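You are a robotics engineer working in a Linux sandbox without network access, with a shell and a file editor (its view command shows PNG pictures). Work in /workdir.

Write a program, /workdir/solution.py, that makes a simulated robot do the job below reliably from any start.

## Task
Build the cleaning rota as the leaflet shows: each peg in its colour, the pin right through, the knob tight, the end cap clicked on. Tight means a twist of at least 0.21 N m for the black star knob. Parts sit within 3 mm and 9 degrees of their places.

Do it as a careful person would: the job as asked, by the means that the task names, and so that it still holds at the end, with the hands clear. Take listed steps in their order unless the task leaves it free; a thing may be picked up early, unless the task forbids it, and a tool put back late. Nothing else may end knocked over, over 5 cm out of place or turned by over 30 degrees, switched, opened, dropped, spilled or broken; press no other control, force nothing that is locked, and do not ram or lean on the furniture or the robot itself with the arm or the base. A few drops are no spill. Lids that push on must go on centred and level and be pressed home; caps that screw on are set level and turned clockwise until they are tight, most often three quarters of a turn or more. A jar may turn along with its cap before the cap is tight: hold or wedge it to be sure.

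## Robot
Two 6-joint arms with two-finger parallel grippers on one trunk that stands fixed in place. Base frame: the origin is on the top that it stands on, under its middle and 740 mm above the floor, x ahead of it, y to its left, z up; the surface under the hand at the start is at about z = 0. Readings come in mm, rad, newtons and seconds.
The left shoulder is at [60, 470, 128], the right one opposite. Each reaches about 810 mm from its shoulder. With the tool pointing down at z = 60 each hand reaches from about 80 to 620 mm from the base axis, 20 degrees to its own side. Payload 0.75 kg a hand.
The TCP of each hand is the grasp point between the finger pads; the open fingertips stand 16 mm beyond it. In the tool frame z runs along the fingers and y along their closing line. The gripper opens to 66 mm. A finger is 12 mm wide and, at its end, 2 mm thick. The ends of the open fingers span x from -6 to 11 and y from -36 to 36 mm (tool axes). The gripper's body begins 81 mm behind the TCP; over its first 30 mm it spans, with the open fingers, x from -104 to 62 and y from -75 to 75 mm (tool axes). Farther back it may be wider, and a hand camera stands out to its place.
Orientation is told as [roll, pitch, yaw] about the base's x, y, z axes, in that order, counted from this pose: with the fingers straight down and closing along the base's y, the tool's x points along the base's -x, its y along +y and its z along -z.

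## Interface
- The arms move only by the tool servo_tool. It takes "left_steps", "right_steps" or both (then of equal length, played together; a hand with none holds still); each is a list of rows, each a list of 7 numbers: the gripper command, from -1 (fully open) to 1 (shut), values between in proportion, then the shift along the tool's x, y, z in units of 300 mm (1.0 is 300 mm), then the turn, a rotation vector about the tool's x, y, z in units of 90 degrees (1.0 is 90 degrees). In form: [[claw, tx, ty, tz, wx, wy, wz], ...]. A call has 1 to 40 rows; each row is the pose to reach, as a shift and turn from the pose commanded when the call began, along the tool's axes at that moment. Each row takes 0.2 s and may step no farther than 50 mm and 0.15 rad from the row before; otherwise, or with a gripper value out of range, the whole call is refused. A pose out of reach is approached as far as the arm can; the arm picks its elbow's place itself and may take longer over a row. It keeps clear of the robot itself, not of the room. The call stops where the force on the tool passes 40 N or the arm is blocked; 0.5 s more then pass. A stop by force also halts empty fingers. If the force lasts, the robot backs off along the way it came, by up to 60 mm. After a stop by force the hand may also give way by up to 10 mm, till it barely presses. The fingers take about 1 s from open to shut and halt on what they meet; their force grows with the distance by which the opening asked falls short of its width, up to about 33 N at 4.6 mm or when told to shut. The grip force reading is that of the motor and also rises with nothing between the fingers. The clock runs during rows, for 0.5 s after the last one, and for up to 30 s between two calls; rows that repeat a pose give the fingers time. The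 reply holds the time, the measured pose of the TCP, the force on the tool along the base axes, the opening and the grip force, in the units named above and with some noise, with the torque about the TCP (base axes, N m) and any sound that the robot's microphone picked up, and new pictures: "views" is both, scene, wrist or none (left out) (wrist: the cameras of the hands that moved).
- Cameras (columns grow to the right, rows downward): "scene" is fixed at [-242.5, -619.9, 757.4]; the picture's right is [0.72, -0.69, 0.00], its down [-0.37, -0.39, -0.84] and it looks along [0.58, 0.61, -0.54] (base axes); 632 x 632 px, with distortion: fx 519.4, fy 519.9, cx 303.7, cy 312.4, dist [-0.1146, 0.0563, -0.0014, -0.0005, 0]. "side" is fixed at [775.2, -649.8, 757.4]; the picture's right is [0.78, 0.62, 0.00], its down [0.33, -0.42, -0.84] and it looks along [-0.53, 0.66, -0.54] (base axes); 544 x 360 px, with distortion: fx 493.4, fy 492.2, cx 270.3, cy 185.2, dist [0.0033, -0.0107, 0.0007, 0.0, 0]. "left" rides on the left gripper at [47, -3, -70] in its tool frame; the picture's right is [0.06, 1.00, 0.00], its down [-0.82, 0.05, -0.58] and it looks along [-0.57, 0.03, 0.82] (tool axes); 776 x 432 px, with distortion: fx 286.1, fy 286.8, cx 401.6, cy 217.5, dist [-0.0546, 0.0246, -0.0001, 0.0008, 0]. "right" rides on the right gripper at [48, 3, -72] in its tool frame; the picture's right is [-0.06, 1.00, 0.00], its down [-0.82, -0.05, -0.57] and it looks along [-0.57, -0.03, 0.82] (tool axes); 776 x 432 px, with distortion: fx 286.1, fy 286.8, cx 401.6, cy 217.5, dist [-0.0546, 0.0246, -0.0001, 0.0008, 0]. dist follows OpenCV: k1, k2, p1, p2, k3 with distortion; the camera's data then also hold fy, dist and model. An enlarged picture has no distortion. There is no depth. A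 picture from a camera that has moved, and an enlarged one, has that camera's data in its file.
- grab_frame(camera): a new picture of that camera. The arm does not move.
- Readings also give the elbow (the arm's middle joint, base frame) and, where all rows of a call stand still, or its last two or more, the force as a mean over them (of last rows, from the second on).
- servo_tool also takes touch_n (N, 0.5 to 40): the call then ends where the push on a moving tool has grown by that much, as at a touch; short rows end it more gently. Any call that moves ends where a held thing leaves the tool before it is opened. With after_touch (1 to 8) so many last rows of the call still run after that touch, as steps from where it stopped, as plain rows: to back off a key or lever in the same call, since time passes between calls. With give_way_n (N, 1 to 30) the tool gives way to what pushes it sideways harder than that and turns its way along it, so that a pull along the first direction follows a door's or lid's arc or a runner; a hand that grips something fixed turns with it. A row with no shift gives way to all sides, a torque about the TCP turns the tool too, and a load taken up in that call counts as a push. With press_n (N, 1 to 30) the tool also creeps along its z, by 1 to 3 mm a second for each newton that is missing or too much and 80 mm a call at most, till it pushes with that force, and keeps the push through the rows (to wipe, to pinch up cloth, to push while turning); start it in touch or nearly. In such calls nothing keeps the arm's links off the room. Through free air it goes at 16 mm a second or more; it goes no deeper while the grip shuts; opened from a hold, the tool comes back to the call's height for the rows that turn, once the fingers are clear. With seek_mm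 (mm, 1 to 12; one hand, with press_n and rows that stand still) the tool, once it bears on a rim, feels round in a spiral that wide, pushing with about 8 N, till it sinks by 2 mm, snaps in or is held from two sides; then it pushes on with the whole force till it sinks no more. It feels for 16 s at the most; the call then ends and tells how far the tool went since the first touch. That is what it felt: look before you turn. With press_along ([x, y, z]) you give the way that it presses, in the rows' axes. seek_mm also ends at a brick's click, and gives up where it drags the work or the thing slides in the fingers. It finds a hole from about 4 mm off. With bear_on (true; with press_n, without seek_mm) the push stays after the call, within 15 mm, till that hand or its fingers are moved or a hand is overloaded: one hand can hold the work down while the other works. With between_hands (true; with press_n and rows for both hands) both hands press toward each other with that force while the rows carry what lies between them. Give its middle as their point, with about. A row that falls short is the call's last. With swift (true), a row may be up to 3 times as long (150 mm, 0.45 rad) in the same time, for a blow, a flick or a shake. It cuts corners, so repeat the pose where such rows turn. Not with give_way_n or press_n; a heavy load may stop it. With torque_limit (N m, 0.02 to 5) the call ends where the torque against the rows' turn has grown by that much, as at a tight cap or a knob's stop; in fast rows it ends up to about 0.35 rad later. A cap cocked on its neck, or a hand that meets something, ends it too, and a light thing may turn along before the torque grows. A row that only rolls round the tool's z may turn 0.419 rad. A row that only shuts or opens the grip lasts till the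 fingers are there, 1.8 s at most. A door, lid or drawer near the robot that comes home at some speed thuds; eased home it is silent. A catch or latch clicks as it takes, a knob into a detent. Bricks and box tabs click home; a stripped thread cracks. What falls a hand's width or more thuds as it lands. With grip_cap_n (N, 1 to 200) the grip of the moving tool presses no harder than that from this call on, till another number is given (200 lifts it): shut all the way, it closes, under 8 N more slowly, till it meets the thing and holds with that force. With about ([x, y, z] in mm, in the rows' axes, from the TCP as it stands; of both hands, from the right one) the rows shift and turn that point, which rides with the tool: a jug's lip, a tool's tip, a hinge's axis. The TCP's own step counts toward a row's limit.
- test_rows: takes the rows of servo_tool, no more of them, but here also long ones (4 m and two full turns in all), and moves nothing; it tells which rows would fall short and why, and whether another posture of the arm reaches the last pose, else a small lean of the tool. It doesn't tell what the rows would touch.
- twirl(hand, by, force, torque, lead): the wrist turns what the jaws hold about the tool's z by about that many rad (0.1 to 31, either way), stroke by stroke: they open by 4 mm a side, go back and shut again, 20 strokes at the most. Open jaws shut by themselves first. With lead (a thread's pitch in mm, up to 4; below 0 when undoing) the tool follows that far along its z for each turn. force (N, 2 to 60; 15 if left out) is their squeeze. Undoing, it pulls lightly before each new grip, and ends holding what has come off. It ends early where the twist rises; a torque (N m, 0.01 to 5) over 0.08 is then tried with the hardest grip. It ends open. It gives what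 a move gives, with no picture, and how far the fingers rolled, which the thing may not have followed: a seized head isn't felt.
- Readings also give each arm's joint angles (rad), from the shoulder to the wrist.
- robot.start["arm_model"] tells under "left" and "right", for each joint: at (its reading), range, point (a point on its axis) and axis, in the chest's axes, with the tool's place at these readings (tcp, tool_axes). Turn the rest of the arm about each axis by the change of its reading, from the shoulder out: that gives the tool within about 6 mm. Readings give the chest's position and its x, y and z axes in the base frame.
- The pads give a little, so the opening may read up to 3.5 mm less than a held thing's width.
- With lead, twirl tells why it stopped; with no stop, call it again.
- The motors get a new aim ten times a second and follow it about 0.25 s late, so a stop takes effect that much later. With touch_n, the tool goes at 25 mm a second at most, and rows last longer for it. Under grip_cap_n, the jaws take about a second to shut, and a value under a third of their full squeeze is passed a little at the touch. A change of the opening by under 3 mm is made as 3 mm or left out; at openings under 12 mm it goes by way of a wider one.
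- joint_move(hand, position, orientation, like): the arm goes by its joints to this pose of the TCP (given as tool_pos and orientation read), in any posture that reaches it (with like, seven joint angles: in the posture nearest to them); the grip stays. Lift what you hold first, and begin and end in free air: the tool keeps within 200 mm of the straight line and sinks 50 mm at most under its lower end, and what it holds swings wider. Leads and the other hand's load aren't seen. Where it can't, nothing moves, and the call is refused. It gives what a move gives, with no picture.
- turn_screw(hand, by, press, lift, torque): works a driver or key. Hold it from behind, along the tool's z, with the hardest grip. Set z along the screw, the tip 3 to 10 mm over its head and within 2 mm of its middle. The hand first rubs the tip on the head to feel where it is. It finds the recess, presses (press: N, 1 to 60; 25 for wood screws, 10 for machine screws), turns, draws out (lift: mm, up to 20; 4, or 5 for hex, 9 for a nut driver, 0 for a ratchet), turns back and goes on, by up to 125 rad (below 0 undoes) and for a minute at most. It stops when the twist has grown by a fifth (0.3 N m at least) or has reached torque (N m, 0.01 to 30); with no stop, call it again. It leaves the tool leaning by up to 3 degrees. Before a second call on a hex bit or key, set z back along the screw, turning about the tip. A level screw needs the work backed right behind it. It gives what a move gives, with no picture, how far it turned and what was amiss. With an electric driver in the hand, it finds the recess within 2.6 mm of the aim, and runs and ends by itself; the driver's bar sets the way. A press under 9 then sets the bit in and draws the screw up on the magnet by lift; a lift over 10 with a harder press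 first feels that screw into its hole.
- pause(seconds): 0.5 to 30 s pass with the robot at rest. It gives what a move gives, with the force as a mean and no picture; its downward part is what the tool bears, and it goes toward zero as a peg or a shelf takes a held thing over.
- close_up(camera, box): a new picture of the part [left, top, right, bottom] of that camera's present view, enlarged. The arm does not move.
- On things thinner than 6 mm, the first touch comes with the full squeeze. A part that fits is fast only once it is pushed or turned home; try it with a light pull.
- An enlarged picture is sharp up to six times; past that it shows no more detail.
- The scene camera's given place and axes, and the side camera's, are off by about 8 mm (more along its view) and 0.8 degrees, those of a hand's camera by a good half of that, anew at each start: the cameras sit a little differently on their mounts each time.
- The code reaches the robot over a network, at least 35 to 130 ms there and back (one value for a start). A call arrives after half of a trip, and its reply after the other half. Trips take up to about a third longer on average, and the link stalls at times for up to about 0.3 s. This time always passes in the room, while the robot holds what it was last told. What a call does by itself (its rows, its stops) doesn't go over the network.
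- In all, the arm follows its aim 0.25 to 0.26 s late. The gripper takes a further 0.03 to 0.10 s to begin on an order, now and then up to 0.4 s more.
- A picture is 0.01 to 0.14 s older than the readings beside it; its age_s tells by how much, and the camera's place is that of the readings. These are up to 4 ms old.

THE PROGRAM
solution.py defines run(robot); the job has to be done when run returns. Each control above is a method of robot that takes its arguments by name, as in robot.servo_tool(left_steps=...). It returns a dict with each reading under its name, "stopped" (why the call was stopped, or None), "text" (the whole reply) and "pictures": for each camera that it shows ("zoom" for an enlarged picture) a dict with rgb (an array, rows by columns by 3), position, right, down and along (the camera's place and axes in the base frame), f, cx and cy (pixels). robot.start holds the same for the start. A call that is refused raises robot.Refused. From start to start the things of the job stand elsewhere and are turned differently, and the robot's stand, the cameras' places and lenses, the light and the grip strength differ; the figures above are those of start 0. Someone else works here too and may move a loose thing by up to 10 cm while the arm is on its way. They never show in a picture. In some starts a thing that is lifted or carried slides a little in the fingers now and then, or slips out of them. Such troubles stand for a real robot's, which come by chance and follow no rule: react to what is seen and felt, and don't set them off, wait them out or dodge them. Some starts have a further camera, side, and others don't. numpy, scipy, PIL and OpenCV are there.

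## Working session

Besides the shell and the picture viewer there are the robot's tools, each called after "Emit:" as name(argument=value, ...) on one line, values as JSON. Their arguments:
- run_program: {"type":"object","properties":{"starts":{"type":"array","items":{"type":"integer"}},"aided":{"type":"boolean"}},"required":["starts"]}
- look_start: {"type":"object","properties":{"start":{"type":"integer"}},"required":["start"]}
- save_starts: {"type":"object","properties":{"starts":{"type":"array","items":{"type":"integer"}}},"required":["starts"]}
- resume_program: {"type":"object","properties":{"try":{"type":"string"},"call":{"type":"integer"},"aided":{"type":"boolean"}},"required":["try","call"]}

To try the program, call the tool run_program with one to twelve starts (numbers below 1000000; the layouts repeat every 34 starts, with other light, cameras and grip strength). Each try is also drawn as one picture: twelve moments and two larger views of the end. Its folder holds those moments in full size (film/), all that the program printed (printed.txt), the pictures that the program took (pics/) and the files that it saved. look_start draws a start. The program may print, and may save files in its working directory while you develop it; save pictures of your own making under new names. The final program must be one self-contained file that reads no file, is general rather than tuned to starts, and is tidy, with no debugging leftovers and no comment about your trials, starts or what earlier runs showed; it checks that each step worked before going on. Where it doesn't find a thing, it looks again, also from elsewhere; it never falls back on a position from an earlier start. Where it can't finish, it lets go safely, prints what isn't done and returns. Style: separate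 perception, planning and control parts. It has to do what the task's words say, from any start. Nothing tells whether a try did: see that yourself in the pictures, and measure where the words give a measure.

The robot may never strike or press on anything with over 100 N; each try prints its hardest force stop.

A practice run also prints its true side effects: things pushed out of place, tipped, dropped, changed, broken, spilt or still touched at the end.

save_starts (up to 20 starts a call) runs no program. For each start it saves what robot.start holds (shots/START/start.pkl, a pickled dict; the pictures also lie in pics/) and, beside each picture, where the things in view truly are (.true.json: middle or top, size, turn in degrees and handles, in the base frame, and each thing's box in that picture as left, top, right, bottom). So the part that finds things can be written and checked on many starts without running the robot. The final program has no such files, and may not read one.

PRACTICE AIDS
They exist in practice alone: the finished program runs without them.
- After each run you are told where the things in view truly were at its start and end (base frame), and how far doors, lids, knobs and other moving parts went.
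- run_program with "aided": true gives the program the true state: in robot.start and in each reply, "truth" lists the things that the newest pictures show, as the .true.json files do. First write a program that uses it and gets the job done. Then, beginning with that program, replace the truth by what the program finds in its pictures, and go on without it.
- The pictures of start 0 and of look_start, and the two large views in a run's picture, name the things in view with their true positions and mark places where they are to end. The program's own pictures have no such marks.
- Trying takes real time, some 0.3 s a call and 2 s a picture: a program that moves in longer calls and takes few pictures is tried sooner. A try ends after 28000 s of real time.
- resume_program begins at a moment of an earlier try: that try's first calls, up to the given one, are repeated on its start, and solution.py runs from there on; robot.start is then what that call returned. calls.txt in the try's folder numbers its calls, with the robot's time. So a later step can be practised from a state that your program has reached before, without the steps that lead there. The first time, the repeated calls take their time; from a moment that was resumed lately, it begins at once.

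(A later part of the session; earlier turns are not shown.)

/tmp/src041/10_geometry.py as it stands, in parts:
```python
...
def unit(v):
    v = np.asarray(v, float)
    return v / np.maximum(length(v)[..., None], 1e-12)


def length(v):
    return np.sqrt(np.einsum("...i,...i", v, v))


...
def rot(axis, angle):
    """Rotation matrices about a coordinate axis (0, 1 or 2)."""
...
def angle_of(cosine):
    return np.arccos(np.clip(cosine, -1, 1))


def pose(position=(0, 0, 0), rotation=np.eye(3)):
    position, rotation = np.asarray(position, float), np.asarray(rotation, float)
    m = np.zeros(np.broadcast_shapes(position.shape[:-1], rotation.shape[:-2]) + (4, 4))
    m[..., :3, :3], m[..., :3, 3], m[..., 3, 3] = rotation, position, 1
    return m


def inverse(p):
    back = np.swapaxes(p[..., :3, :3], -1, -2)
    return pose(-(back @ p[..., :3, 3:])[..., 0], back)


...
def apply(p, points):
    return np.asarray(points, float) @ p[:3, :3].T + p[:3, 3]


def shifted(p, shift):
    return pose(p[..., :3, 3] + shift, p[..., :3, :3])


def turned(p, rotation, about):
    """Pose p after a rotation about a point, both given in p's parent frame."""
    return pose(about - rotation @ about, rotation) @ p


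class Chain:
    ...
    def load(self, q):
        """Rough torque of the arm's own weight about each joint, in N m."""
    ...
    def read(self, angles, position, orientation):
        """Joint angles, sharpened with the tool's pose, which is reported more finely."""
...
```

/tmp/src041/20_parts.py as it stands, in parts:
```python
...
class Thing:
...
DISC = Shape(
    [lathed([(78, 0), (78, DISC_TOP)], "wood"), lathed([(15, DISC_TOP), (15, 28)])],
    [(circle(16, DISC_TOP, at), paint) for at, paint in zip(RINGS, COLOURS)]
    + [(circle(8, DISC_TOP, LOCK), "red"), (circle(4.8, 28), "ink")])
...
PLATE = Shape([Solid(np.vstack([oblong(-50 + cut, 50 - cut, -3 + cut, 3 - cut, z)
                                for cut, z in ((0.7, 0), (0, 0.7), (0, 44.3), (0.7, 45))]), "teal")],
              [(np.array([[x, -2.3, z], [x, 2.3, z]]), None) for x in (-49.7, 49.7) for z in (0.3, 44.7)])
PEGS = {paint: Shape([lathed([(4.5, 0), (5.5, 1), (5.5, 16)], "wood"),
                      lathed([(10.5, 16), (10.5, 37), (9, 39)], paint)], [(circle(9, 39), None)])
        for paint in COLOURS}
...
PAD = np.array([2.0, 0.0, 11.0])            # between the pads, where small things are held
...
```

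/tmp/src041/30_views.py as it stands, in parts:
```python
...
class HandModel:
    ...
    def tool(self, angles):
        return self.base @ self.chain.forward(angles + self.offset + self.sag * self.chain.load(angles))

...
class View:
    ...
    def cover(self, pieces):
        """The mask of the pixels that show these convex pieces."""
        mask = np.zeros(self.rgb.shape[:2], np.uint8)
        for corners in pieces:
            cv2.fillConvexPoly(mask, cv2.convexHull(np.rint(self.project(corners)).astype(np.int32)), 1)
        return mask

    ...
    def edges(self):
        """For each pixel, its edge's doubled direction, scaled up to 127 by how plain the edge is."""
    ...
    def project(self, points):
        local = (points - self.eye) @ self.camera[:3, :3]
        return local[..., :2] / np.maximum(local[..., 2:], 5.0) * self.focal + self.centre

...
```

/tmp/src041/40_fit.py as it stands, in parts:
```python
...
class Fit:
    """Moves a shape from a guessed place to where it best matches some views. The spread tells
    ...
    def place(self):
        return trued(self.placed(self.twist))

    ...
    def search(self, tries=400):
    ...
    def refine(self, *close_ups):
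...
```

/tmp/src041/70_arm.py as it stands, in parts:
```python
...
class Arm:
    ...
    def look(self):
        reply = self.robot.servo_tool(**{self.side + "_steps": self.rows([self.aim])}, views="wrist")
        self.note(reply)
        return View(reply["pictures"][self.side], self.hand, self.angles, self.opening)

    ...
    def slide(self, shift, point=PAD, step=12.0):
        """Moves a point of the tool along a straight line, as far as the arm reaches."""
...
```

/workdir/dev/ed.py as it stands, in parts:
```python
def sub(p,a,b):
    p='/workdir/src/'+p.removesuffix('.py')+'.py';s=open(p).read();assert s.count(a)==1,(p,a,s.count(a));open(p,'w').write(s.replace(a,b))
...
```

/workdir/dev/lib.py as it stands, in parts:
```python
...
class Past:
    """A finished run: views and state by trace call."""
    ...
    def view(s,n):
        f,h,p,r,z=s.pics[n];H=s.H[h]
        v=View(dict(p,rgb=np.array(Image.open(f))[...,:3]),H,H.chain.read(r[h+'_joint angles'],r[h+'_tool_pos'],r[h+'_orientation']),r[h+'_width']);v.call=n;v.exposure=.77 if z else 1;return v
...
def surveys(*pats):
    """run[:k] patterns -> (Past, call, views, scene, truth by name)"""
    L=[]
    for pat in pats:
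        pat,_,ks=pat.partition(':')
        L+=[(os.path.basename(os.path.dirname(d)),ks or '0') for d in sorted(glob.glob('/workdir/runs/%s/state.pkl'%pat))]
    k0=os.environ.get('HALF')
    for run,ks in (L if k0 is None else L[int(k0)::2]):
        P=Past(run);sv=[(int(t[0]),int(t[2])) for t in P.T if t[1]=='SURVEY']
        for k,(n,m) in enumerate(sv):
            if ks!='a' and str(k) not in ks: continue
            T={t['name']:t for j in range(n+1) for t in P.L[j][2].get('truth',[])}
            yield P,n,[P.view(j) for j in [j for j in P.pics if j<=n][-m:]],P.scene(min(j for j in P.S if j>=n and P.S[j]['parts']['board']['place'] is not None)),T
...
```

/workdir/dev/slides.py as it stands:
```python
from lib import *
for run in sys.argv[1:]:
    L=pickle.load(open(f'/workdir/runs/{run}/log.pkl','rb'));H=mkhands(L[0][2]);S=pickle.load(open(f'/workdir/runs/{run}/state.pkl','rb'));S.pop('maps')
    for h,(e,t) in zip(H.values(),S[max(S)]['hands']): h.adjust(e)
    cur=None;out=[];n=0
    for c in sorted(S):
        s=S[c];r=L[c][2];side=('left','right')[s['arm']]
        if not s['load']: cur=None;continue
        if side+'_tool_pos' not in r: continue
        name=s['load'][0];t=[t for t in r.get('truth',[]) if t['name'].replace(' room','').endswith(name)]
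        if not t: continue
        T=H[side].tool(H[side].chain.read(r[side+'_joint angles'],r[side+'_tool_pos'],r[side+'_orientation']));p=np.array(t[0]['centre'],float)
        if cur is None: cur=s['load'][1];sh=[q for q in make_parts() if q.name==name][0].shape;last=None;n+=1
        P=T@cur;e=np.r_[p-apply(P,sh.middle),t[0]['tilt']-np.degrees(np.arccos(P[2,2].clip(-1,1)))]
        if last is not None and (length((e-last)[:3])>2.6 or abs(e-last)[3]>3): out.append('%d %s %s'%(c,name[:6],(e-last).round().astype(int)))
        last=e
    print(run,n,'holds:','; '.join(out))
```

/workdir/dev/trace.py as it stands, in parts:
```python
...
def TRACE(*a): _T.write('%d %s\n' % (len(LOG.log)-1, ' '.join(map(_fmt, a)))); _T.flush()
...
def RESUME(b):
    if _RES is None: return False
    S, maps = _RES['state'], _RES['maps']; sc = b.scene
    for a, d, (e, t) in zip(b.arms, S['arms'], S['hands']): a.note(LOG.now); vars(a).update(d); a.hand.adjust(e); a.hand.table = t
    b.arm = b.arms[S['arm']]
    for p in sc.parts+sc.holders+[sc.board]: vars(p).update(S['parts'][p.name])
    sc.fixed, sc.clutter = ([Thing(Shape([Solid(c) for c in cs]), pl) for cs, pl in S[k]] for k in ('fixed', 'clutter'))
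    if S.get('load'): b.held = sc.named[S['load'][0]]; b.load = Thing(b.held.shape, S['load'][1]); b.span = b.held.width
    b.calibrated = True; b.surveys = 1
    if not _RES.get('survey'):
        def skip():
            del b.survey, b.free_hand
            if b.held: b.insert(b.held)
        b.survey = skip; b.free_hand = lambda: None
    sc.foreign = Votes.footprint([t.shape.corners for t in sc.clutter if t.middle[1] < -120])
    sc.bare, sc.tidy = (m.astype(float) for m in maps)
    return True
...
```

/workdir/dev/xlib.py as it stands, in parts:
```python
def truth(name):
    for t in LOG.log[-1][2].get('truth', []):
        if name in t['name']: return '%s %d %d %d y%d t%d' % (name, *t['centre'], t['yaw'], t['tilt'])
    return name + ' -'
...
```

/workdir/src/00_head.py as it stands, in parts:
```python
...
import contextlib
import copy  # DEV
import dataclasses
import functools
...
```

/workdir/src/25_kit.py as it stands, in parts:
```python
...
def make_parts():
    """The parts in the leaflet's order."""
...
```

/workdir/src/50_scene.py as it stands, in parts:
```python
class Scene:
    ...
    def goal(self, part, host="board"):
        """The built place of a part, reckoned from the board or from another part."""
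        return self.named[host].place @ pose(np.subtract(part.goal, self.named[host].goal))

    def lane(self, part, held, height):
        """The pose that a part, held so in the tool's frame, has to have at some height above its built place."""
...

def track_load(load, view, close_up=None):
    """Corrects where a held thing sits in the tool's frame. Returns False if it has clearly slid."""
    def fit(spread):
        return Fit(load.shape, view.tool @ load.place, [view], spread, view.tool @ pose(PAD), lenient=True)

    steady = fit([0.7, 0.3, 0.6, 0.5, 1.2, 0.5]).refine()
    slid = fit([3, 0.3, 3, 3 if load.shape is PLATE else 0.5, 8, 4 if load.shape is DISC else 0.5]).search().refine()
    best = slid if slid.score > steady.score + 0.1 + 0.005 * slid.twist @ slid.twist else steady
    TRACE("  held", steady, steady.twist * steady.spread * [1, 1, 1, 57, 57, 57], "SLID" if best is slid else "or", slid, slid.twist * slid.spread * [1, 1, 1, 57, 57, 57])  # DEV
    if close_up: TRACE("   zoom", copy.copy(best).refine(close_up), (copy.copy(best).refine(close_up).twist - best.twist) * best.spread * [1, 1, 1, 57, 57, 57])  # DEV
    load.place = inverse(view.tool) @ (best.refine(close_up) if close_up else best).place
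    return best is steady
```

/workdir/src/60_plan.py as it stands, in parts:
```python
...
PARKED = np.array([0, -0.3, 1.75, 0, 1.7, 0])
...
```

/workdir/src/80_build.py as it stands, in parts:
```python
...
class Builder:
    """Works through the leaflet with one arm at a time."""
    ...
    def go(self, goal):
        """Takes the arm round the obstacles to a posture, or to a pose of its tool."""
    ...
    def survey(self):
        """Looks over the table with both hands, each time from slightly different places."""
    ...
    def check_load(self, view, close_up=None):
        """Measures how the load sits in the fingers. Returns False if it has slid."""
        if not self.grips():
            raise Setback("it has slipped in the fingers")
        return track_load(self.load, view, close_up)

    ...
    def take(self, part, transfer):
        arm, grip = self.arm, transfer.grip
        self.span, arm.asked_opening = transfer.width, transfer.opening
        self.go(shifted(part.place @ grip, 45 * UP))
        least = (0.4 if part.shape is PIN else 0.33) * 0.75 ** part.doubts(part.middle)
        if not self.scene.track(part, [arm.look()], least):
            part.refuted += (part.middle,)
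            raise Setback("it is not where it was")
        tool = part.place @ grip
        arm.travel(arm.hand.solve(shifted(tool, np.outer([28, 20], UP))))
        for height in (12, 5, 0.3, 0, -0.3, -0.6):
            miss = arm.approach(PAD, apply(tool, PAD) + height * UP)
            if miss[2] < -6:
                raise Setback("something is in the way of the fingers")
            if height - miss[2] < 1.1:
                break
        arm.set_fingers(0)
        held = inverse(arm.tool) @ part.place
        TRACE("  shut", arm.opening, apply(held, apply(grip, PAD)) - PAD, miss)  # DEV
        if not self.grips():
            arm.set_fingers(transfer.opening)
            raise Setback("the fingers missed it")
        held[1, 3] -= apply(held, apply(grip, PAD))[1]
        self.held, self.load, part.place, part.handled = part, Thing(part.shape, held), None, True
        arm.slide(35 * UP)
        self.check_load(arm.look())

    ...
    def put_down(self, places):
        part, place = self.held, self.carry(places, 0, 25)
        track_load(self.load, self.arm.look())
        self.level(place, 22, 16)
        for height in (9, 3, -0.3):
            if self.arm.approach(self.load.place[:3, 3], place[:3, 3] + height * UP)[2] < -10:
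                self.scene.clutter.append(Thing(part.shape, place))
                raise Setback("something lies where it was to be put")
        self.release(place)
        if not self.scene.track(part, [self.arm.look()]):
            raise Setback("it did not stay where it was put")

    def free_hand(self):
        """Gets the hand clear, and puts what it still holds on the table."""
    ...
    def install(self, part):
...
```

View /tmp/a.png

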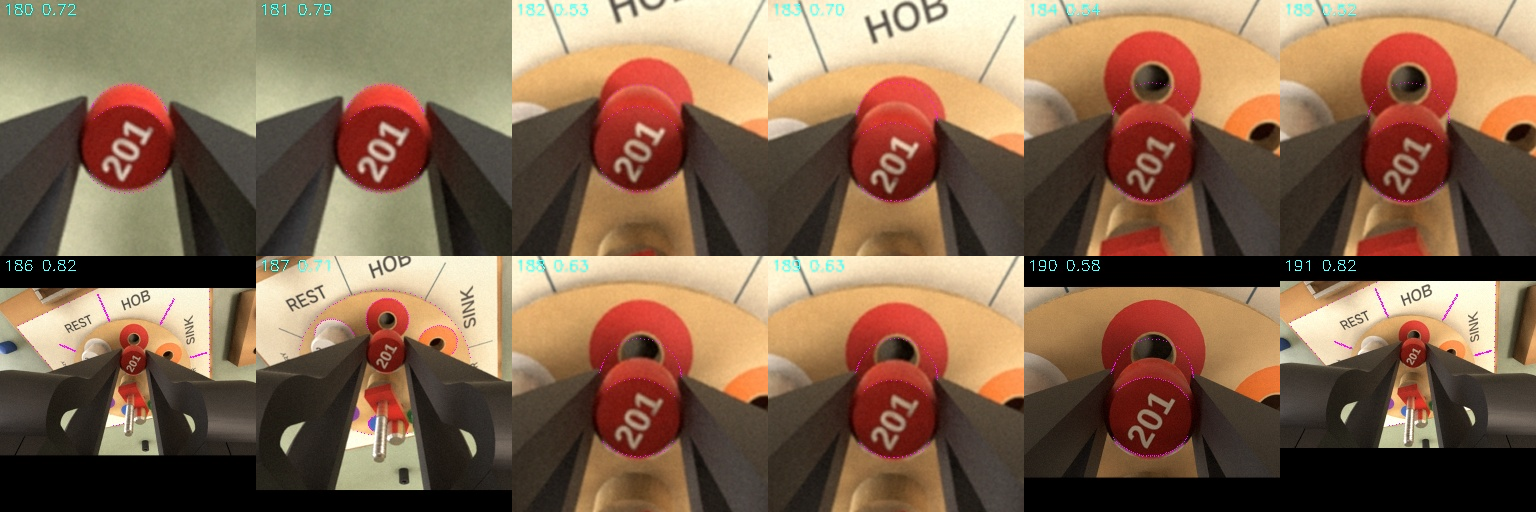

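```bash
cd /workdir/dev; sed -n '/^class View/,/^class Ties/p' ../src/30_views.py; cat > t126.py <<'E'
from lib import *
def same(load,a,b):
    mask=np.zeros(a.free.shape,np.uint8)
    for s in load.shape.solids: cv2.fillConvexPoly(mask,cv2.convexHull(a.project(apply(a.tool@load.place,s.corners)).round().astype(np.int32)),1)
    m=ndimage.binary_erosion(mask&a.free,iterations=3)
    x,y=(v.edges[m].astype(float).ravel() for v in (a,b))
    return x@y/(length(x)*length(y)+1e-9)
for d in sorted(sum((glob.glob('/workdir/runs/%s/state.pkl'%p) for p in sys.argv[1:]),[])):
    run=d.split('/')[-2];P=Past(run);prev=None;ok=[]
    for t in P.T:
        if t[1]=='shut': prev=None
        if t[1]!='held': continue
        n=int(t[0]);k=n if not P.pics[n][4] else n-1;S=P.S[n-1]['load'] or P.S[n]['load'];name=S[0];sh=[q for q in make_parts() if q.name==name][0].shape
        if 'SLID' in t or ('peg' in name and len(ok)<6):
            v=P.view(k);c=same(Thing(sh,S[1]),P.view(prev),v) if prev else np.nan
            if 'SLID' in t:
                tr=[x for x in P.L[k][2]['truth'] if x['name'].replace(' room','').endswith(name)];e=''
                for h in (S[1],P.S[n]['load'][1]):
                    Q=v.tool@h
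                    if tr: e+=' d%.1f t%.0f'%(length(tr[0]['centre']-apply(Q,sh.middle)),tr[0]['tilt']-np.degrees(angle_of(Q[2,2])))
                print(run[1:3]+'_'+run[9:],n,name,'c%.2f'%c,e,np.round(ok,2))
            elif prev: ok.append(c)
        prev=k
E
python3 t126.py '03[3789]*' '04[01]*'
```

```text
class View:
    """One undistorted picture of a hand's camera, with the readings it was taken at."""

    def __init__(self, picture, hand, read, opening):
        self.hand, self.read, self.opening, self.exposure = hand, read, opening, 1.0
        self.focal = np.array([picture["f"], picture.get("fy", picture["f"])])
        self.centre = np.array([picture["cx"], picture["cy"]]) - 0.5
        self.rgb = np.ascontiguousarray(picture["rgb"], np.uint8)
        self.size = np.array(self.rgb.shape[1::-1])
        if picture.get("dist") is not None:
            lens = np.vstack([np.c_[np.diag(self.focal), self.centre], UP])
            maps = cv2.initUndistortRectifyMap(lens, np.array(picture["dist"], float), None, lens,
                                               tuple(self.size), cv2.CV_32FC1)
            self.rgb = cv2.remap(self.rgb, *maps, cv2.INTER_CUBIC, borderMode=cv2.BORDER_REPLICATE)
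        self.locate()

    def locate(self):
        self.tool = self.hand.tool(self.read)
        self.camera = self.tool @ self.hand.mount
        self.eye = self.camera[:3, 3]
        fingers = self.cover(apply(self.tool, finger_pieces(self.opening)))
        self.free = cv2.dilate(fingers, None, iterations=int(2 + self.focal[0] / 200)) == 0
        self.free[[0, 1, -2, -1]] = self.free[:, [0, 1, -2, -1]] = False

    def cover(self, pieces):
        """The mask of the pixels that show these convex pieces."""
        mask = np.zeros(self.rgb.shape[:2], np.uint8)
        for corners in pieces:
            cv2.fillConvexPoly(mask, cv2.convexHull(np.rint(self.project(corners)).astype(np.int32)), 1)
        return mask

    def specks(self):
        """Rays, sizes and descriptors of the small marks in the picture."""
        sift = cv2.SIFT_create(900, contrastThreshold=0.025, enable_precise_upscale=True)
        keys, marks = sift.detectAndCompute(cv2.cvtColor(self.rgb, cv2.COLOR_RGB2GRAY),
                                            self.free.astype(np.uint8))
        spots = np.array([(*key.pt, key.size) for key in keys]).reshape(-1, 3)
        small = spots[:, 2] < 10
        rays = self.local_rays(spots[small, :2])
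        return rays, spots[small, 2] * rays[:, 2] ** 1.5, unit(np.sqrt(marks[small])) if keys else None

    def edges(self):
        """For each pixel, its edge's doubled direction, scaled up to 127 by how plain the edge is."""
        tones = np.log(cv2.GaussianBlur(self.rgb.astype(np.float32), (0, 0), 0.7) + 30)
        tones += tones - tones.mean(2, keepdims=True)
        dx, dy = (cv2.Sobel(tones, -1, *order, scale=1 / 8) for order in ((1, 0), (0, 1)))
        doubled = np.dstack([(dx * dx - dy * dy).sum(2), (2 * dx * dy).sum(2)])
        size = length(doubled)
        return (127 * doubled / (cv2.dilate(size, None) * 0.3 + size * 0.7 + 0.05 ** 2)[..., None]).astype(np.int8)

    def labels(self):
        return name_colours(self.rgb, self.hand.table * self.exposure)

    def shows(self, middle, radius):
        """About how much of a ball is in the picture and clear of the fingers."""
        around = middle + radius * np.vstack([np.zeros(3), np.eye(3), -np.eye(3)]) * 0.7
        return (read_at(self.free, self.project(around)) & (self.depth(around) > 30)).mean()

    def depth(self, points):
        return (points - self.eye) @ self.camera[:3, 2]

    def project(self, points):
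        local = (points - self.eye) @ self.camera[:3, :3]
        return local[..., :2] / np.maximum(local[..., 2:], 5.0) * self.focal + self.centre

    def local_rays(self, pixels):
        flat = (pixels - self.centre) / self.focal
        return unit(np.concatenate([flat, np.ones(flat.shape[:-1] + (1,))], -1))

    def at_height(self, pixels, z):
        rays = self.local_rays(pixels) @ self.camera[:3, :3].T
        return self.eye + rays * (z - self.eye[2]) / np.minimum(rays[..., 2:], -0.05)


class Ties:
33_5 231 spacer c0.20  d3.9 t-0 d5.3 t-4 []
33_8 647 knob cnan  d4.6 t0 d7.5 t-8 [0.76 0.9  0.74 0.96 0.74 0.94]
37_14 746 plate c0.65  d16.2 t4 d8.5 t-7 [0.76 0.93 0.43 0.19 0.79 0.9 ]
37_14 749 plate c0.52  d7.8 t7 d5.6 t2 [0.76 0.93 0.43 0.19 0.79 0.9 ]
37_9 565 collar c0.66  d0.9 t-0 d1.0 t-0 [0.71 0.92 0.98 0.76 0.73 0.92]
37_9 783 plate c0.85  d2.4 t1 d1.8 t-1 [0.71 0.92 0.98 0.76 0.73 0.92]
38_11 829 blue peg cnan  d17.0 t-54 d13.4 t-65 [0.88 0.94 0.94 0.95 0.76 0.89]
38_16 804 green peg cnan  d6.2 t-1 d6.8 t-7 [0.81 0.83 0.98 0.64 0.7  0.54]
38_16 1011 blue peg cnan  d14.9 t77 d17.1 t70 [0.81 0.83 0.98 0.64 0.7  0.54]
38_16 1176 blue peg cnan  d11.7 t73 d9.9 t72 [0.81 0.83 0.98 0.64 0.7  0.54]
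38_19 700 orange peg cnan  d8.3 t-0 d7.4 t-0 [0.85 0.94 0.98 0.98 0.98 0.91]
38_29 236 pin cnan  d9.0 t0 d8.4 t3 []
39_23 583 collar c0.87  d4.8 t3 d9.7 t-15 [0.82 0.94 0.94 0.94 0.78 0.92]
39_23 794 plate cnan  d3.4 t0 d3.9 t-2 [0.82 0.94 0.94 0.94 0.78 0.92]
39_24 59 spacer cnan  d4.8 t-0 d4.7 t-0 []
40_11 1012 plate c0.73  d1.1 t5 d1.6 t0 [0.87 0.76 0.92 0.75 0.85 0.61]
40_12 674 collar c0.75  d2.5 t2 d5.1 t-2 [0.6  0.67 0.76 0.98 0.94 0.81]
40_18 692 collar cnan  d3.1 t-0 d8.7 t-2 [0.9  0.88 0.98 0.9  0.82 0.96]
40_31 1416 plate c0.55  d3.4 t1 d4.3 t-0 [0.85 0.78 0.96 0.31 0.72 0.72]
40_31 1520 plate c0.72  d9.6 t9 d10.4 t4 [0.85 0.78 0.96 0.31 0.72 0.72]
40_32 635 knob c0.46  d4.4 t1 d6.8 t-7 [0.52 0.75 0.9  0.84 0.87 0.57]
40_33 583 purple peg c0.90  d8.2 t-0 d14.2 t-12 [0.83 0.82 0.96 0.92 0.83 0.97]
40_33 586 purple peg c0.77  d14.4 t12 d8.3 t1 [0.83 0.82 0.96 0.92 0.83 0.97]
41_36 1131 plate c0.94  d3.8 t3 d5.1 t2 [0.57 0.78 0.83 0.94 0.88 0.71]
41_50 451 red peg c0.79  d6.1 t-0 d4.0 t-12 [0.86 0.82 0.93 0.9  0.78 0.89]
41_50 562 red peg c0.32  d7.7 t28 d4.2 t5 [0.86 0.82 0.93 0.9  0.78 0.89]
41_50 565 red peg c0.89  d4.3 t6 d5.3 t3 [0.86 0.82 0.93 0.9  0.78 0.89]
41_53 340 red peg cnan  d6.0 t-0 d6.0 t-1 [0.91 0.94 0.99 0.92 0.8  0.98]
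41_65 136 pointer c0.40  d4.4 t2 d4.5 t-0 []
41_65 639 purple peg c0.98  d3.7 t-0 d2.4 t-3 [0.82 0.33 0.99 0.85 0.76 0.91]
```

```bash
cd /workdir/dev; python3 slides.py $(cd ../runs; ls -d 03[13789]* 04[01]*) | grep -v "holds: $" | sed 's/_start/_/; s/  */ /g' | cut -c1-260
```

```text
031_1 16 holds: 165 pin [-1 -3 1 1]; 471 collar [-2 -2 1 0]
031_17 18 holds: 60 spacer [ 0 -5 0 -1]; 95 disc [ 4 1 -1 0]; 130 pointe [ 6 -2 -1 0]; 165 pin [ 2 -5 0 -1]; 186 pin [-5 2 -1 0]; 218 white [-3 -4 0 0]; 240 white [-4 1 0 1]; 282 green [-3 0 -1 0]; 312 red pe [-4 0 0 0]; 341 blue p [-3 -3 -1 0]; 395 black [-4 
031_2 19 holds: 208 white [ 1 1 -4 -3]; 388 blue p [ 0 0 -3 -1]; 916 plate [ 1 0 -3 0]; 991 plate [0 0 0 4]
031_4 17 holds: 60 spacer [ 2 -1 -3 1]; 204 pointe [-2 2 -1 0]; 238 pin [3 1 1 0]; 273 white [ 2 -2 0 -1]; 349 red pe [ 2 -2 0 0]; 432 black [-1 -3 -2 -1]; 433 black [ 2 -3 -1 1]; 617 knob [ 1 -3 0 0]
033_29 13 holds: 242 pin [ 1 2 -3 -4]; 263 pin [ 1 -2 2 0]
033_5 18 holds: 157 spacer [ 4 -2 0 0]; 229 spacer [-2 2 1 0]; 269 disc [4 0 1 0]; 315 pointe [ 2 -2 -1 0]; 383 pin [-4 4 0 0]; 428 white [-3 1 0 -1]; 489 red pe [-3 1 -1 0]; 531 blue p [-4 -2 -1 0]; 692 collar [-2 -4 0 0]; 713 collar [-3 2 0 0]; 745 knob [-2 
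033_7 20 holds: 60 spacer [ 3 -1 1 0]; 171 pin [ 2 5 -1 0]; 224 white [ 1 4 -1 0]; 245 white [ 4 -2 1 1]; 288 green [ 2 2 -1 0]; 309 green [ 3 -1 1 -1]; 340 red pe [ 2 2 -1 0]; 530 blue p [ 4 2 -1 -1]; 572 black [ 3 1 -1 0]; 601 yellow [3 1 0 0]; 630 orange [ 
033_8 17 holds: 208 pin [-2 2 2 0]; 231 pin [-1 -2 1 0]; 648 knob [-2 -2 0 0]; 661 knob [ 0 -1 1 15]; 662 knob [-1 0 1 3]; 712 knob [ 0 -1 3 -7]
037_11 3 holds: 62 spacer [3 0 0 1]
037_14 17 holds: 95 disc [2 2 1 0]; 233 pin [-2 -2 0 -1]; 264 white [-4 0 0 -1]; 317 green [-2 -1 -2 -1]; 336 green [-2 2 -1 -1]; 396 blue p [-4 -2 0 -1]; 425 black [-3 0 0 0]; 513 purple [-3 0 0 0]; 553 collar [-2 2 -2 0]; 584 knob [-3 1 0 0]; 743 plate [ 0 2
037_15 17 holds: 143 pointe [-2 2 -1 2]
037_16 11 holds: 62 spacer [ 2 -3 0 0]; 355 red pe [-1 0 -2 -1]; 357 red pe [ 3 -2 -2 1]; 412 blue p [ 3 -2 -1 0]
037_6 21 holds: 175 pin [-1 -3 0 1]
038_11 21 holds: 168 pin [0 5 1 2]; 461 purple [-1 1 1 7]; 828 blue p [ 6 -2 -9 -54]
038_16 28 holds: 214 pin [ 2 1 -3 1]; 471 blue p [-1 2 -3 0]; 932 green [ 1 -2 -2 -1]; 962 red pe [-1 3 -1 0]; 1012 blue p [ 2 5 -6 -14]; 1107 red pe [ 1 2 -1 -1]; 1177 blue p [-5 -1 -2 -1]
038_18 5 holds: 76 spacer [0 0 0 3]; 95 disc [3 1 0 0]
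038_19 29 holds: 60 spacer [-4 2 -1 0]; 96 disc [3 1 0 0]; 142 pointe [ 3 -1 0 0]; 159 pointe [ 0 0 -1 6]; 177 pin [ 1 -2 0 0]; 178 pin [-1 -3 -1 1]; 199 pin [-1 4 0 0]; 231 white [-2 -3 -1 0]; 297 green [-2 -1 0 0]; 318 green [-3 2 -1 -1]; 356 red pe [ 0 -3 0
038_20 17 holds: 581 collar [ 0 0 0 -4]
038_22 21 holds: 132 pointe [ 3 -2 0 -1]; 168 pin [ 0 -4 -1 0]; 222 white [-2 -3 0 -1]; 243 white [-2 2 1 0]; 386 red pe [-1 -2 0 0]; 407 red pe [-1 2 1 0]; 437 blue p [-2 -3 0 0]; 597 purple [-3 0 0 -1]; 670 knob [-3 2 1 0]; 681 knob [0 1 0 4]; 684 knob [ 0 0
038_29 21 holds: 237 pin [ 2 2 -2 1]; 259 pin [ 2 -2 2 0]; 293 white [ 2 1 -1 0]; 414 red pe [ 3 -1 1 0]
039_21 16 holds: 191 pin [-4 2 -1 -1]; 223 white [-3 0 -1 0]; 262 green [-3 1 -1 0]; 341 blue p [-2 -1 -1 -1]
039_23 16 holds: 597 collar [ 0 1 1 -4]; 599 collar [ 1 0 1 -4]; 795 plate [ 1 1 -2 0]
039_24 16 holds: 60 spacer [ 4 -1 0 1]; 95 disc [-4 0 0 0]; 130 pointe [-4 1 0 1]; 162 pin [-1 4 1 0]; 181 pin [ 3 -1 -1 0]; 212 white [4 0 0 0]; 252 green [ 4 0 -1 -4]; 291 red pe [ 2 -3 1 -1]; 329 blue p [ 4 2 -1 0]; 369 black [3 0 0 0]; 558 purple [ 4 -1 0 
039_26 21 holds: 62 spacer [ 3 -1 -1 0]; 462 black [ 1 2 -1 0]; 551 orange [3 1 0 0]; 714 knob [0 0 0 5]; 718 knob [ 0 0 0 -6]; 870 plate [ 2 0 2 -1]; 884 plate [ 0 -1 2 3]
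039_30 23 holds: 189 pin [ 1 2 1 -1]; 947 plate [-1 3 1 0]
040_11 17 holds: 372 pin [-2 2 -1 1]; 1014 plate [ 0 1 0 -10]
040_18 23 holds: 210 pin [-2 2 -1 0]; 672 collar [-2 -1 -1 0]; 723 knob [-3 2 0 0]; 898 plate [ 1 -4 -1 0]
040_31 33 holds: 1578 plate [ 2 2 -1 1]
040_32 17 holds: 191 pin [ 0 3 -1 -1]; 223 white [-2 -2 0 1]; 649 knob [ 0 1 1 -4]
041_36 26 holds: 1112 plate [ 0 0 0 -4]; 1133 plate [-1 -1 0 4]; 1259 plate [ 0 -1 0 4]
041_45 19 holds: 179 pin [0 6 0 1]
041_50 22 holds: 291 white [ 3 2 0 -1]; 353 green [ 3 1 1 -2]; 557 red pe [ 0 -1 1 3]; 564 red pe [ 0 0 -2 -25]; 567 red pe [ 0 0 -1 -6]; 574 red pe [ 1 0 0 -4]; 638 blue p [ 3 0 -1 0]; 1138 plate [-1 3 -1 0]; 1140 plate [ 3 -4 1 0]
041_53 22 holds: 62 spacer [-4 1 -1 0]; 97 disc [3 0 1 0]; 132 pointe [ 4 -1 0 1]; 167 pin [ 1 -3 0 0]; 168 pin [-1 -3 0 1]; 189 pin [-1 3 0 1]; 220 white [-1 -5 0 0]; 280 green [-2 -1 0 0]; 301 green [-3 2 -1 -1]; 491 blue p [-4 3 -2 0]; 492 blue p [ 3 -2 0 0
041_60 26 holds: 216 pin [ 0 -2 1 6]; 556 orange [2 2 0 0]; 668 collar [ 2 3 0 -1]
041_65 22 holds: 134 pointe [ 1 -1 -4 3]; 138 pointe [ 1 0 0 -6]
```

```bash
cd /workdir/dev; cat ed.py; cat > e_.py <<'E'
from ed import *
s=open('../src/50_scene.py').read();i=s.index('def track_load(')
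open('../src/50_scene.py','w').write(s[:i]+'''class Load(Thing):
    """A thing in the fingers, placed in the tool's frame."""

    last_view = None

    def looks_changed(self, view):
        """Whether the edges within its outline lie elsewhere than in the view before."""
        pieces = [apply(view.tool @ self.place, solid.corners) for solid in self.shape.solids]
        within = ndimage.binary_erosion(view.cover(pieces) & view.free, iterations=3)
        before, now = (unit(each.edges[within].ravel()) for each in (self.last_view or view, view))
        return before @ now < 0.74

    def track(self, view, close_up=None):
        """Corrects its place. Returns False if it has clearly slid."""
        def fit(spread):
            return Fit(self.shape, view.tool @ self.place, [view], spread, view.tool @ pose(PAD), lenient=True)

        steady = fit([0.7, 0.3, 0.6, 0.5, 1.2, 0.5]).refine()
        slid = fit([3, 0.3, 3, 3 if self.shape is PLATE else 0.5, 8, 4 if self.shape is DISC else 0.5]).search().refine()
        # Edges behind it can feign a slide.
        doubt = 0.1 + (0.005 if self.looks_changed(view) else 0.025) * slid.twist @ slid.twist
        best = slid if slid.score > steady.score + doubt else steady
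        TRACE("  held", steady, steady.twist * steady.spread * [1, 1, 1, 57, 57, 57], "SLID" if best is slid else "or", slid, slid.twist * slid.spread * [1, 1, 1, 57, 57, 57])  # DEV
        self.place, self.last_view = inverse(view.tool) @ (best.refine(close_up) if close_up else best).place, view
        return best is steady
''')
sub('80_build','track_load(self.load, view, close_up)','self.load.track(view, close_up)')
sub('80_build','track_load(self.load, self.arm.look())','self.load.track(self.arm.look())')
sub('80_build','part, Thing(part.shape, held), None','part, Load(part.shape, held), None')
sub('00_head','import copy  # DEV\n','')
E
python3 e_.py; sed -i 's/b.load = Thing(/b.load = Load(/' trace.py; grep -n "track_load\|copy\." ../src/*; cat > xg.py <<'E'

def _run(robot):
    b = Builder(robot); b.survey(); sc = b.scene; p = sc.named['plate']; lane = sc.plate_lane; err = [0, 0]
    def off(plate, end, height):
        g = sc.goal(plate); c = apply(g, [50 * end, 0, 0])
        return shifted(turned(lane(plate, end, height), rot(2, np.radians(err[1])), c), g[:3, 0] * end * err[0])
    sc.plate_lane = off
    for err[:] in ((0, 0), (1.5, 0), (-1.5, 0), (0, 1), (0, -1)):
        TRACE('ERR', err)
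        try: b.install(p)
        except Setback as e:
            TRACE('SETBACK', e); print(err, e); b.free_hand(); b.survey()
        TRACE('end', truth('plate')); p.built = p.done = False
    b.go(PARKED)
E
cd ..; bash dev/build.sh dev/trace.py dev/xlib.py dev/xg.py; cd dev; python3 - <<'E'
from lib import *
P=Past('041_start50');l=Load(PEGS['red'],P.S[447]['load'][1]);print(l.track(P.view(448)),l.track(P.view(451)))
E
```

```text
def sub(p,a,b):
    p='/workdir/src/'+p.removesuffix('.py')+'.py';s=open(p).read();assert s.count(a)==1,(p,a,s.count(a));open(p,'w').write(s.replace(a,b))
def cut(p,a,z,b):
    p='/workdir/src/'+p.removesuffix('.py')+'.py';s=open(p).read();assert s.count(a)==1,(p,a);i=s.index(a);j=s.index(z,i) if z else len(s);open(p,'w').write(s[:i]+b+s[j:])
2211 solution.py
True True
```

Emit:
run_program(starts=[36,31,11,12,50,7], aided=true)

```text
start 36: the simulator could not run this start; take another

start 31: the simulator could not run this start; take another

start 11: the simulator could not run this start; take another

start 12: the simulator could not run this start; take another

start 50: the simulator could not run this start; take another

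start 7: the simulator could not run this start; take another
```

```bash
cd /workdir; for d in runs/044*; do echo $d $(grep -E "ERR|BALK|SETBACK|STOP|PLATE|^[0-9]+ end|SLID|CRASH" $d/trace.txt | awk '{if($2=="ERR")printf "\n E%s%s",$3,$4; else if($2=="end")printf " z%s%s |",$6,$8; else if($2=="PLATE") printf " P%s",$4; else if($2=="held") printf " S%s",$1; else printf " %s%s",$2,$1}'); done
```

```text
runs/044*grep: runs/044*/trace.txt: No such file or directory
```

```bash
df -h /workdir /tmp | cat; free -m; du -sh /workdir/runs; cd /workdir; python3 -c "import solution; print('loads')"; ps aux --sort=-rss | head -5 | cut -c1-150
```

```text
Filesystem      Size  Used Avail Use% Mounted on
/dev/vda        252G   13G   69G  16% /
/dev/vda        252G   13G   69G  16% /
               total        used        free      shared  buff/cache   available
Mem:            3984         398        3452          13         403        3586
Swap:              0           0           0
11G	/workdir/runs
loads
USER       PID %CPU %MEM    VSZ   RSS TTY      STAT START   TIME COMMAND
root         1  0.4  0.3  67296 15052 ?        S<Ll  2026   6:22 /process_api --firecracker-init --addr 0.0.0.0:2024 --max-ws-buffer-size 32768 --bloc
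agent      449  0.0  0.1   6116  5076 ?        Ss    2026   0:01 bash /dev/fd/3
agent    15904  0.0  0.1   7112  4220 ?        R    10:10   0:00 ps aux --sort=-rss
```

Emit:
run_program(starts=[70,99,79,46,84,41], aided=true)

```text
start 70: the program ran to its end; ended at 406 s after 265 calls; force stops 0; side effects: none; picture: runs/045_start70/film.png
truly, at the start (base frame, mm): rota board middle [352.0, 108.0, 55.0], turned -79.0 degrees; flat spacer middle [578.0, -200.0, 4.0], turned -2.0 degrees; rota disc middle [253.0, 359.0, 14.0], turned 105.0 degrees; red room peg middle [321.0, -178.0, 26.0], turned -90.0 degrees; orange room peg middle [369.0, -132.0, 26.0], turned -90.0 degrees; yellow room peg middle [167.0, -42.0, 20.0], turned -128.0 degrees; green room peg middle [264.0, -89.0, 20.0], turned 48.0 degrees; blue room peg middle [369.0, -178.0, 26.0], turned -90.0 degrees; purple room peg middle [220.0, -103.0, 20.0], turned 101.0 degrees; black room peg middle [369.0, -86.0, 26.0], turned -90.0 degrees; white room peg middle [360.0, -279.0, 10.0], turned -6.0 degrees; red pointer middle [410.0, 352.0, 4.0], turned -142.0 degrees; lock pin middle [422.0, -323.0, 7.0], turned -133.0 degrees; tall collar middle [160.0, 167.0, 10.0], turned -14.0 degrees; title plate middle [467.0, -107.0, 31.0], turned -106.0 degrees; black star knob middle [194.0, -202.0, 8.0], turned -70.0 degrees
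truly, at the end (base frame, mm): rota board middle [351.0, 109.0, 55.0], turned -78.0 degrees; flat spacer middle [578.0, -200.0, 4.0], turned -2.0 degrees; rota disc middle [253.0, 359.0, 14.0], turned 105.0 degrees; red room peg middle [321.0, -178.0, 26.0], turned -90.0 degrees; orange room peg middle [369.0, -132.0, 26.0], turned -90.0 degrees; yellow room peg middle [167.0, -42.0, 20.0], turned -128.0 degrees; green room peg middle [264.0, -89.0, 20.0], turned 48.0 degrees; blue room peg middle [369.0, -178.0, 26.0], turned -90.0 degrees; purple room peg middle [220.0, -103.0, 20.0], turned 101.0 degrees; black room peg middle [369.0, -86.0, 26.0], turned -90.0 degrees; white room peg middle [360.0, -279.0, 10.0], turned -6.0 degrees; red pointer middle [410.0, 352.0, 4.0], turned -142.0 degrees; lock pin middle [422.0, -323.0, 7.0], turned -133.0 degrees; tall collar middle [160.0, 167.0, 10.0], turned -14.0 degrees; title plate middle [462.0, 133.0, 41.0], turned -79.0 degrees; black star knob middle [194.0, -202.0, 8.0], turned -70.0 degrees

start 99: the program ran to its end; ended at 1132 s after 717 calls; force stops 0; side effects: none; picture: runs/045_start99/film.png
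truly, at the start (base frame, mm): rota board middle [273.0, 84.0, 55.0], turned 1.0 degrees; flat spacer middle [467.0, 74.0, 4.0], turned -13.0 degrees; rota disc middle [246.0, 416.0, 14.0], turned 83.0 degrees; red room peg middle [321.0, -178.0, 26.0], turned -90.0 degrees; orange room peg middle [369.0, -132.0, 26.0], turned -90.0 degrees; yellow room peg middle [321.0, -86.0, 26.0], turned -90.0 degrees; green room peg middle [210.0, -254.0, 20.0], turned -30.0 degrees; blue room peg middle [369.0, -178.0, 26.0], turned -90.0 degrees; purple room peg middle [167.0, -120.0, 20.0], turned -101.0 degrees; black room peg middle [369.0, -86.0, 26.0], turned -90.0 degrees; white room peg middle [504.0, -233.0, 20.0], turned -161.0 degrees; red pointer middle [375.0, 291.0, 4.0], turned 159.0 degrees; lock pin middle [508.0, -315.0, 7.0], turned 121.0 degrees; tall collar middle [168.0, -208.0, 10.0], turned 98.0 degrees; title plate middle [441.0, -92.0, 31.0], turned -96.0 degrees; black star knob middle [220.0, -151.0, 8.0], turned -53.0 degrees
truly, at the end (base frame, mm): rota board middle [273.0, 85.0, 55.0], turned 1.0 degrees; flat spacer middle [467.0, 74.0, 4.0], turned -13.0 degrees; rota disc middle [246.0, 416.0, 14.0], turned 83.0 degrees; red room peg middle [321.0, -178.0, 26.0], turned -90.0 degrees; orange room peg middle [369.0, -132.0, 26.0], turned -90.0 degrees; yellow room peg middle [321.0, -86.0, 26.0], turned -90.0 degrees; green room peg middle [210.0, -254.0, 20.0], turned -30.0 degrees; blue room peg middle [369.0, -178.0, 26.0], turned -90.0 degrees; purple room peg middle [167.0, -120.0, 20.0], turned -101.0 degrees; black room peg middle [369.0, -86.0, 26.0], turned -90.0 degrees; white room peg middle [504.0, -233.0, 20.0], turned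 -161.0 degrees; red pointer middle [375.0, 291.0, 4.0], turned 159.0 degrees; lock pin middle [508.0, -315.0, 7.0], turned 121.0 degrees; tall collar middle [168.0, -208.0, 10.0], turned 98.0 degrees; title plate middle [88.0, 78.0, 23.0], turned -90.0 degrees; black star knob middle [220.0, -151.0, 8.0], turned -53.0 degrees
[0, 0] there is no free way
[-1.5, 0] it does not go in
[0, -1] it does not go in

start 79: the program ran to its end; ended at 295 s after 196 calls; force stops 0; side effects: none; picture: runs/045_start79/film.png
truly, at the start (base frame, mm): rota board middle [311.0, 345.0, 55.0], turned -92.0 degrees; flat spacer middle [213.0, 130.0, 4.0], turned 37.0 degrees; rota disc middle [183.0, 649.0, 14.0], turned -109.0 degrees; red room peg middle [321.0, 72.0, 26.0], turned -90.0 degrees; orange room peg middle [369.0, 118.0, 26.0], turned -90.0 degrees; yellow room peg middle [265.0, 157.0, 20.0], turned -86.0 degrees; green room peg middle [230.0, 13.0, 20.0], turned -169.0 degrees; blue room peg middle [369.0, 72.0, 26.0], turned -90.0 degrees; purple room peg middle [321.0, 118.0, 26.0], turned -90.0 degrees; black room peg middle [369.0, 164.0, 26.0], turned -90.0 degrees; white room peg middle [387.0, -78.0, 20.0], turned 69.0 degrees; red pointer middle [547.0, 631.0, 4.0], turned -82.0 degrees; lock pin middle [595.0, 75.0, 7.0], turned -153.0 degrees; tall collar middle [69.0, 242.0, 10.0], turned 176.0 degrees; title plate middle [460.0, 129.0, 31.0], turned -87.0 degrees; black star knob middle [154.0, 117.0, 8.0], turned 160.0 degrees
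truly, at the end (base frame, mm): rota board middle [311.0, 345.0, 55.0], turned -92.0 degrees; flat spacer middle [213.0, 130.0, 4.0], turned 37.0 degrees; rota disc middle [183.0, 649.0, 14.0], turned -109.0 degrees; red room peg middle [321.0, 72.0, 26.0], turned -90.0 degrees; orange room peg middle [369.0, 118.0, 26.0], turned -90.0 degrees; yellow room peg middle [265.0, 157.0, 20.0], turned -86.0 degrees; green room peg middle [230.0, 13.0, 20.0], turned -169.0 degrees; blue room peg middle [369.0, 72.0, 26.0], turned -90.0 degrees; purple room peg middle [321.0, 118.0, 26.0], turned -90.0 degrees; black room peg middle [369.0, 164.0, 26.0], turned -90.0 degrees; white room peg middle [387.0, -78.0, 20.0], turned 69.0 degrees; red pointer middle [547.0, 631.0, 4.0], turned -82.0 degrees; lock pin middle [595.0, 75.0, 7.0], turned -153.0 degrees; tall collar middle [69.0, 242.0, 10.0], turned 176.0 degrees; title plate middle [424.0, 342.0, 41.0], turned -92.0 degrees; black star knob middle [154.0, 117.0, 8.0], turned 160.0 degrees

start 46: the program ran to its end; ended at 374 s after 270 calls; force stops 0; side effects: none; picture: runs/045_start46/film.png
truly, at the start (base frame, mm): rota board middle [361.0, 151.0, 55.0], turned -90.0 degrees; flat spacer middle [479.0, -283.0, 4.0], turned 89.0 degrees; rota disc middle [305.0, 441.0, 14.0], turned 102.0 degrees; red room peg middle [321.0, -128.0, 26.0], turned -90.0 degrees; orange room peg middle [369.0, -82.0, 26.0], turned -90.0 degrees; yellow room peg middle [272.0, -36.0, 20.0], turned 86.0 degrees; green room peg middle [209.0, -239.0, 20.0], turned -14.0 degrees; blue room peg middle [369.0, -128.0, 26.0], turned -90.0 degrees; purple room peg middle [207.0, 0.0, 20.0], turned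 -49.0 degrees; black room peg middle [359.0, 7.0, 20.0], turned -81.0 degrees; white room peg middle [358.0, -224.0, 10.0], turned -10.0 degrees; red pointer middle [435.0, 374.0, 4.0], turned 161.0 degrees; lock pin middle [540.0, -153.0, 7.0], turned 10.0 degrees; tall collar middle [85.0, -35.0, 10.0], turned 61.0 degrees; title plate middle [469.0, -71.0, 31.0], turned -96.0 degrees; black star knob middle [216.0, -160.0, 8.0], turned -42.0 degrees
truly, at the end (base frame, mm): rota board middle [361.0, 151.0, 55.0], turned -90.0 degrees; flat spacer middle [479.0, -283.0, 4.0], turned 89.0 degrees; rota disc middle [305.0, 441.0, 14.0], turned 102.0 degrees; red room peg middle [321.0, -128.0, 26.0], turned -90.0 degrees; orange room peg middle [369.0, -82.0, 26.0], turned -90.0 degrees; yellow room peg middle [272.0, -36.0, 20.0], turned 86.0 degrees; green room peg middle [209.0, -239.0, 20.0], turned -14.0 degrees; blue room peg middle [369.0, -128.0, 26.0], turned -90.0 degrees; purple room peg middle [207.0, 0.0, 20.0], turned -49.0 degrees; black room peg middle [359.0, 7.0, 20.0], turned -81.0 degrees; white room peg middle [358.0, -224.0, 10.0], turned -10.0 degrees; red pointer middle [435.0, 374.0, 4.0], turned 161.0 degrees; lock pin middle [540.0, -153.0, 7.0], turned 10.0 degrees; tall collar middle [85.0, -35.0, 10.0], turned 61.0 degrees; title plate middle [475.0, 150.0, 41.0], turned -90.0 degrees; black star knob middle [216.0, -160.0, 8.0], turned -42.0 degrees

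start 84: the program ran to its end; ended at 303 s after 199 calls; force stops 0; side effects: none; picture: runs/045_start84/film.png
truly, at the start (base frame, mm): rota board middle [333.0, 83.0, 55.0], turned -86.0 degrees; flat spacer middle [172.0, -287.0, 4.0], turned 1.0 degrees; rota disc middle [229.0, 331.0, 14.0], turned -4.0 degrees; red room peg middle [268.0, -206.0, 10.0], turned 86.0 degrees; orange room peg middle [369.0, -132.0, 26.0], turned -90.0 degrees; yellow room peg middle [179.0, -75.0, 20.0], turned 93.0 degrees; green room peg middle [293.0, -295.0, 20.0], turned -49.0 degrees; blue room peg middle [415.0, -180.0, 11.0], turned -73.0 degrees; purple room peg middle [321.0, -132.0, 26.0], turned -90.0 degrees; black room peg middle [369.0, -86.0, 26.0], turned -90.0 degrees; white room peg middle [347.0, -292.0, 20.0], turned -66.0 degrees; red pointer middle [482.0, 368.0, 4.0], turned 50.0 degrees; lock pin middle [520.0, -330.0, 7.0], turned -101.0 degrees; tall collar middle [91.0, 114.0, 10.0], turned -72.0 degrees; title plate middle [460.0, -115.0, 31.0], turned -86.0 degrees; black star knob middle [164.0, -141.0, 8.0], turned -34.0 degrees
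truly, at the end (base frame, mm): rota board middle [333.0, 84.0, 55.0], turned -86.0 degrees; flat spacer middle [172.0, -287.0, 4.0], turned 1.0 degrees; rota disc middle [229.0, 331.0, 14.0], turned -4.0 degrees; red room peg middle [268.0, -206.0, 10.0], turned 86.0 degrees; orange room peg middle [369.0, -132.0, 26.0], turned -90.0 degrees; yellow room peg middle [179.0, -75.0, 20.0], turned 93.0 degrees; green room peg middle [293.0, -295.0, 20.0], turned -49.0 degrees; blue room peg middle [415.0, -180.0, 11.0], turned -73.0 degrees; purple room peg middle [321.0, -132.0, 26.0], turned -90.0 degrees; black room peg middle [369.0, -86.0, 26.0], turned -90.0 degrees; white room peg middle [347.0, -292.0, 20.0], turned -66.0 degrees; red pointer middle [482.0, 368.0, 4.0], turned 50.0 degrees; lock pin middle [520.0, -330.0, 7.0], turned -101.0 degrees; tall collar middle [91.0, 114.0, 10.0], turned -72.0 degrees; title plate middle [446.0, 93.0, 41.0], turned -86.0 degrees; black star knob middle [164.0, -141.0, 8.0], turned -34.0 degrees

start 41: the program ran to its end; ended at 700 s after 463 calls; force stops 0; side effects: none; picture: runs/045_start41/film.png
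truly, at the start (base frame, mm): rota board middle [204.0, 171.0, 55.0], turned 165.0 degrees; flat spacer middle [117.0, -68.0, 4.0], turned 36.0 degrees; rota disc middle [261.0, 439.0, 14.0], turned 16.0 degrees; red room peg middle [321.0, -128.0, 26.0], turned -90.0 degrees; orange room peg middle [369.0, -82.0, 26.0], turned -90.0 degrees; yellow room peg middle [209.0, -47.0, 20.0], turned 178.0 degrees; green room peg middle [328.0, -280.0, 20.0], turned 71.0 degrees; blue room peg middle [369.0, -128.0, 26.0], turned -90.0 degrees; purple room peg middle [321.0, -82.0, 26.0], turned -90.0 degrees; black room peg middle [369.0, -36.0, 26.0], turned -90.0 degrees; white room peg middle [377.0, -223.0, 10.0], turned 179.0 degrees; red pointer middle [510.0, 434.0, 4.0], turned 38.0 degrees; lock pin middle [549.0, -205.0, 7.0], turned 102.0 degrees; tall collar middle [462.0, -253.0, 10.0], turned 117.0 degrees; title plate middle [456.0, -49.0, 31.0], turned -96.0 degrees; black star knob middle [250.0, -141.0, 8.0], turned -105.0 degrees
truly, at the end (base frame, mm): rota board middle [203.0, 171.0, 55.0], turned 165.0 degrees; flat spacer middle [117.0, -68.0, 4.0], turned 36.0 degrees; rota disc middle [261.0, 439.0, 14.0], turned 16.0 degrees; red room peg middle [321.0, -128.0, 26.0], turned -90.0 degrees; orange room peg middle [369.0, -82.0, 26.0], turned -90.0 degrees; yellow room peg middle [209.0, -47.0, 20.0], turned 178.0 degrees; green room peg middle [328.0, -280.0, 20.0], turned 71.0 degrees; blue room peg middle [369.0, -128.0, 26.0], turned -90.0 degrees; purple room peg middle [321.0, -82.0, 26.0], turned -90.0 degrees; black room peg middle [369.0, -36.0, 26.0], turned -90.0 degrees; white room peg middle [377.0, -223.0, 10.0], turned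 179.0 degrees; red pointer middle [510.0, 434.0, 4.0], turned 38.0 degrees; lock pin middle [549.0, -205.0, 7.0], turned 102.0 degrees; tall collar middle [462.0, -253.0, 10.0], turned 117.0 degrees; title plate middle [173.0, 62.0, 41.0], turned 164.0 degrees; black star knob middle [250.0, -141.0, 8.0], turned -105.0 degrees
[1.5, 0] it does not go in
```

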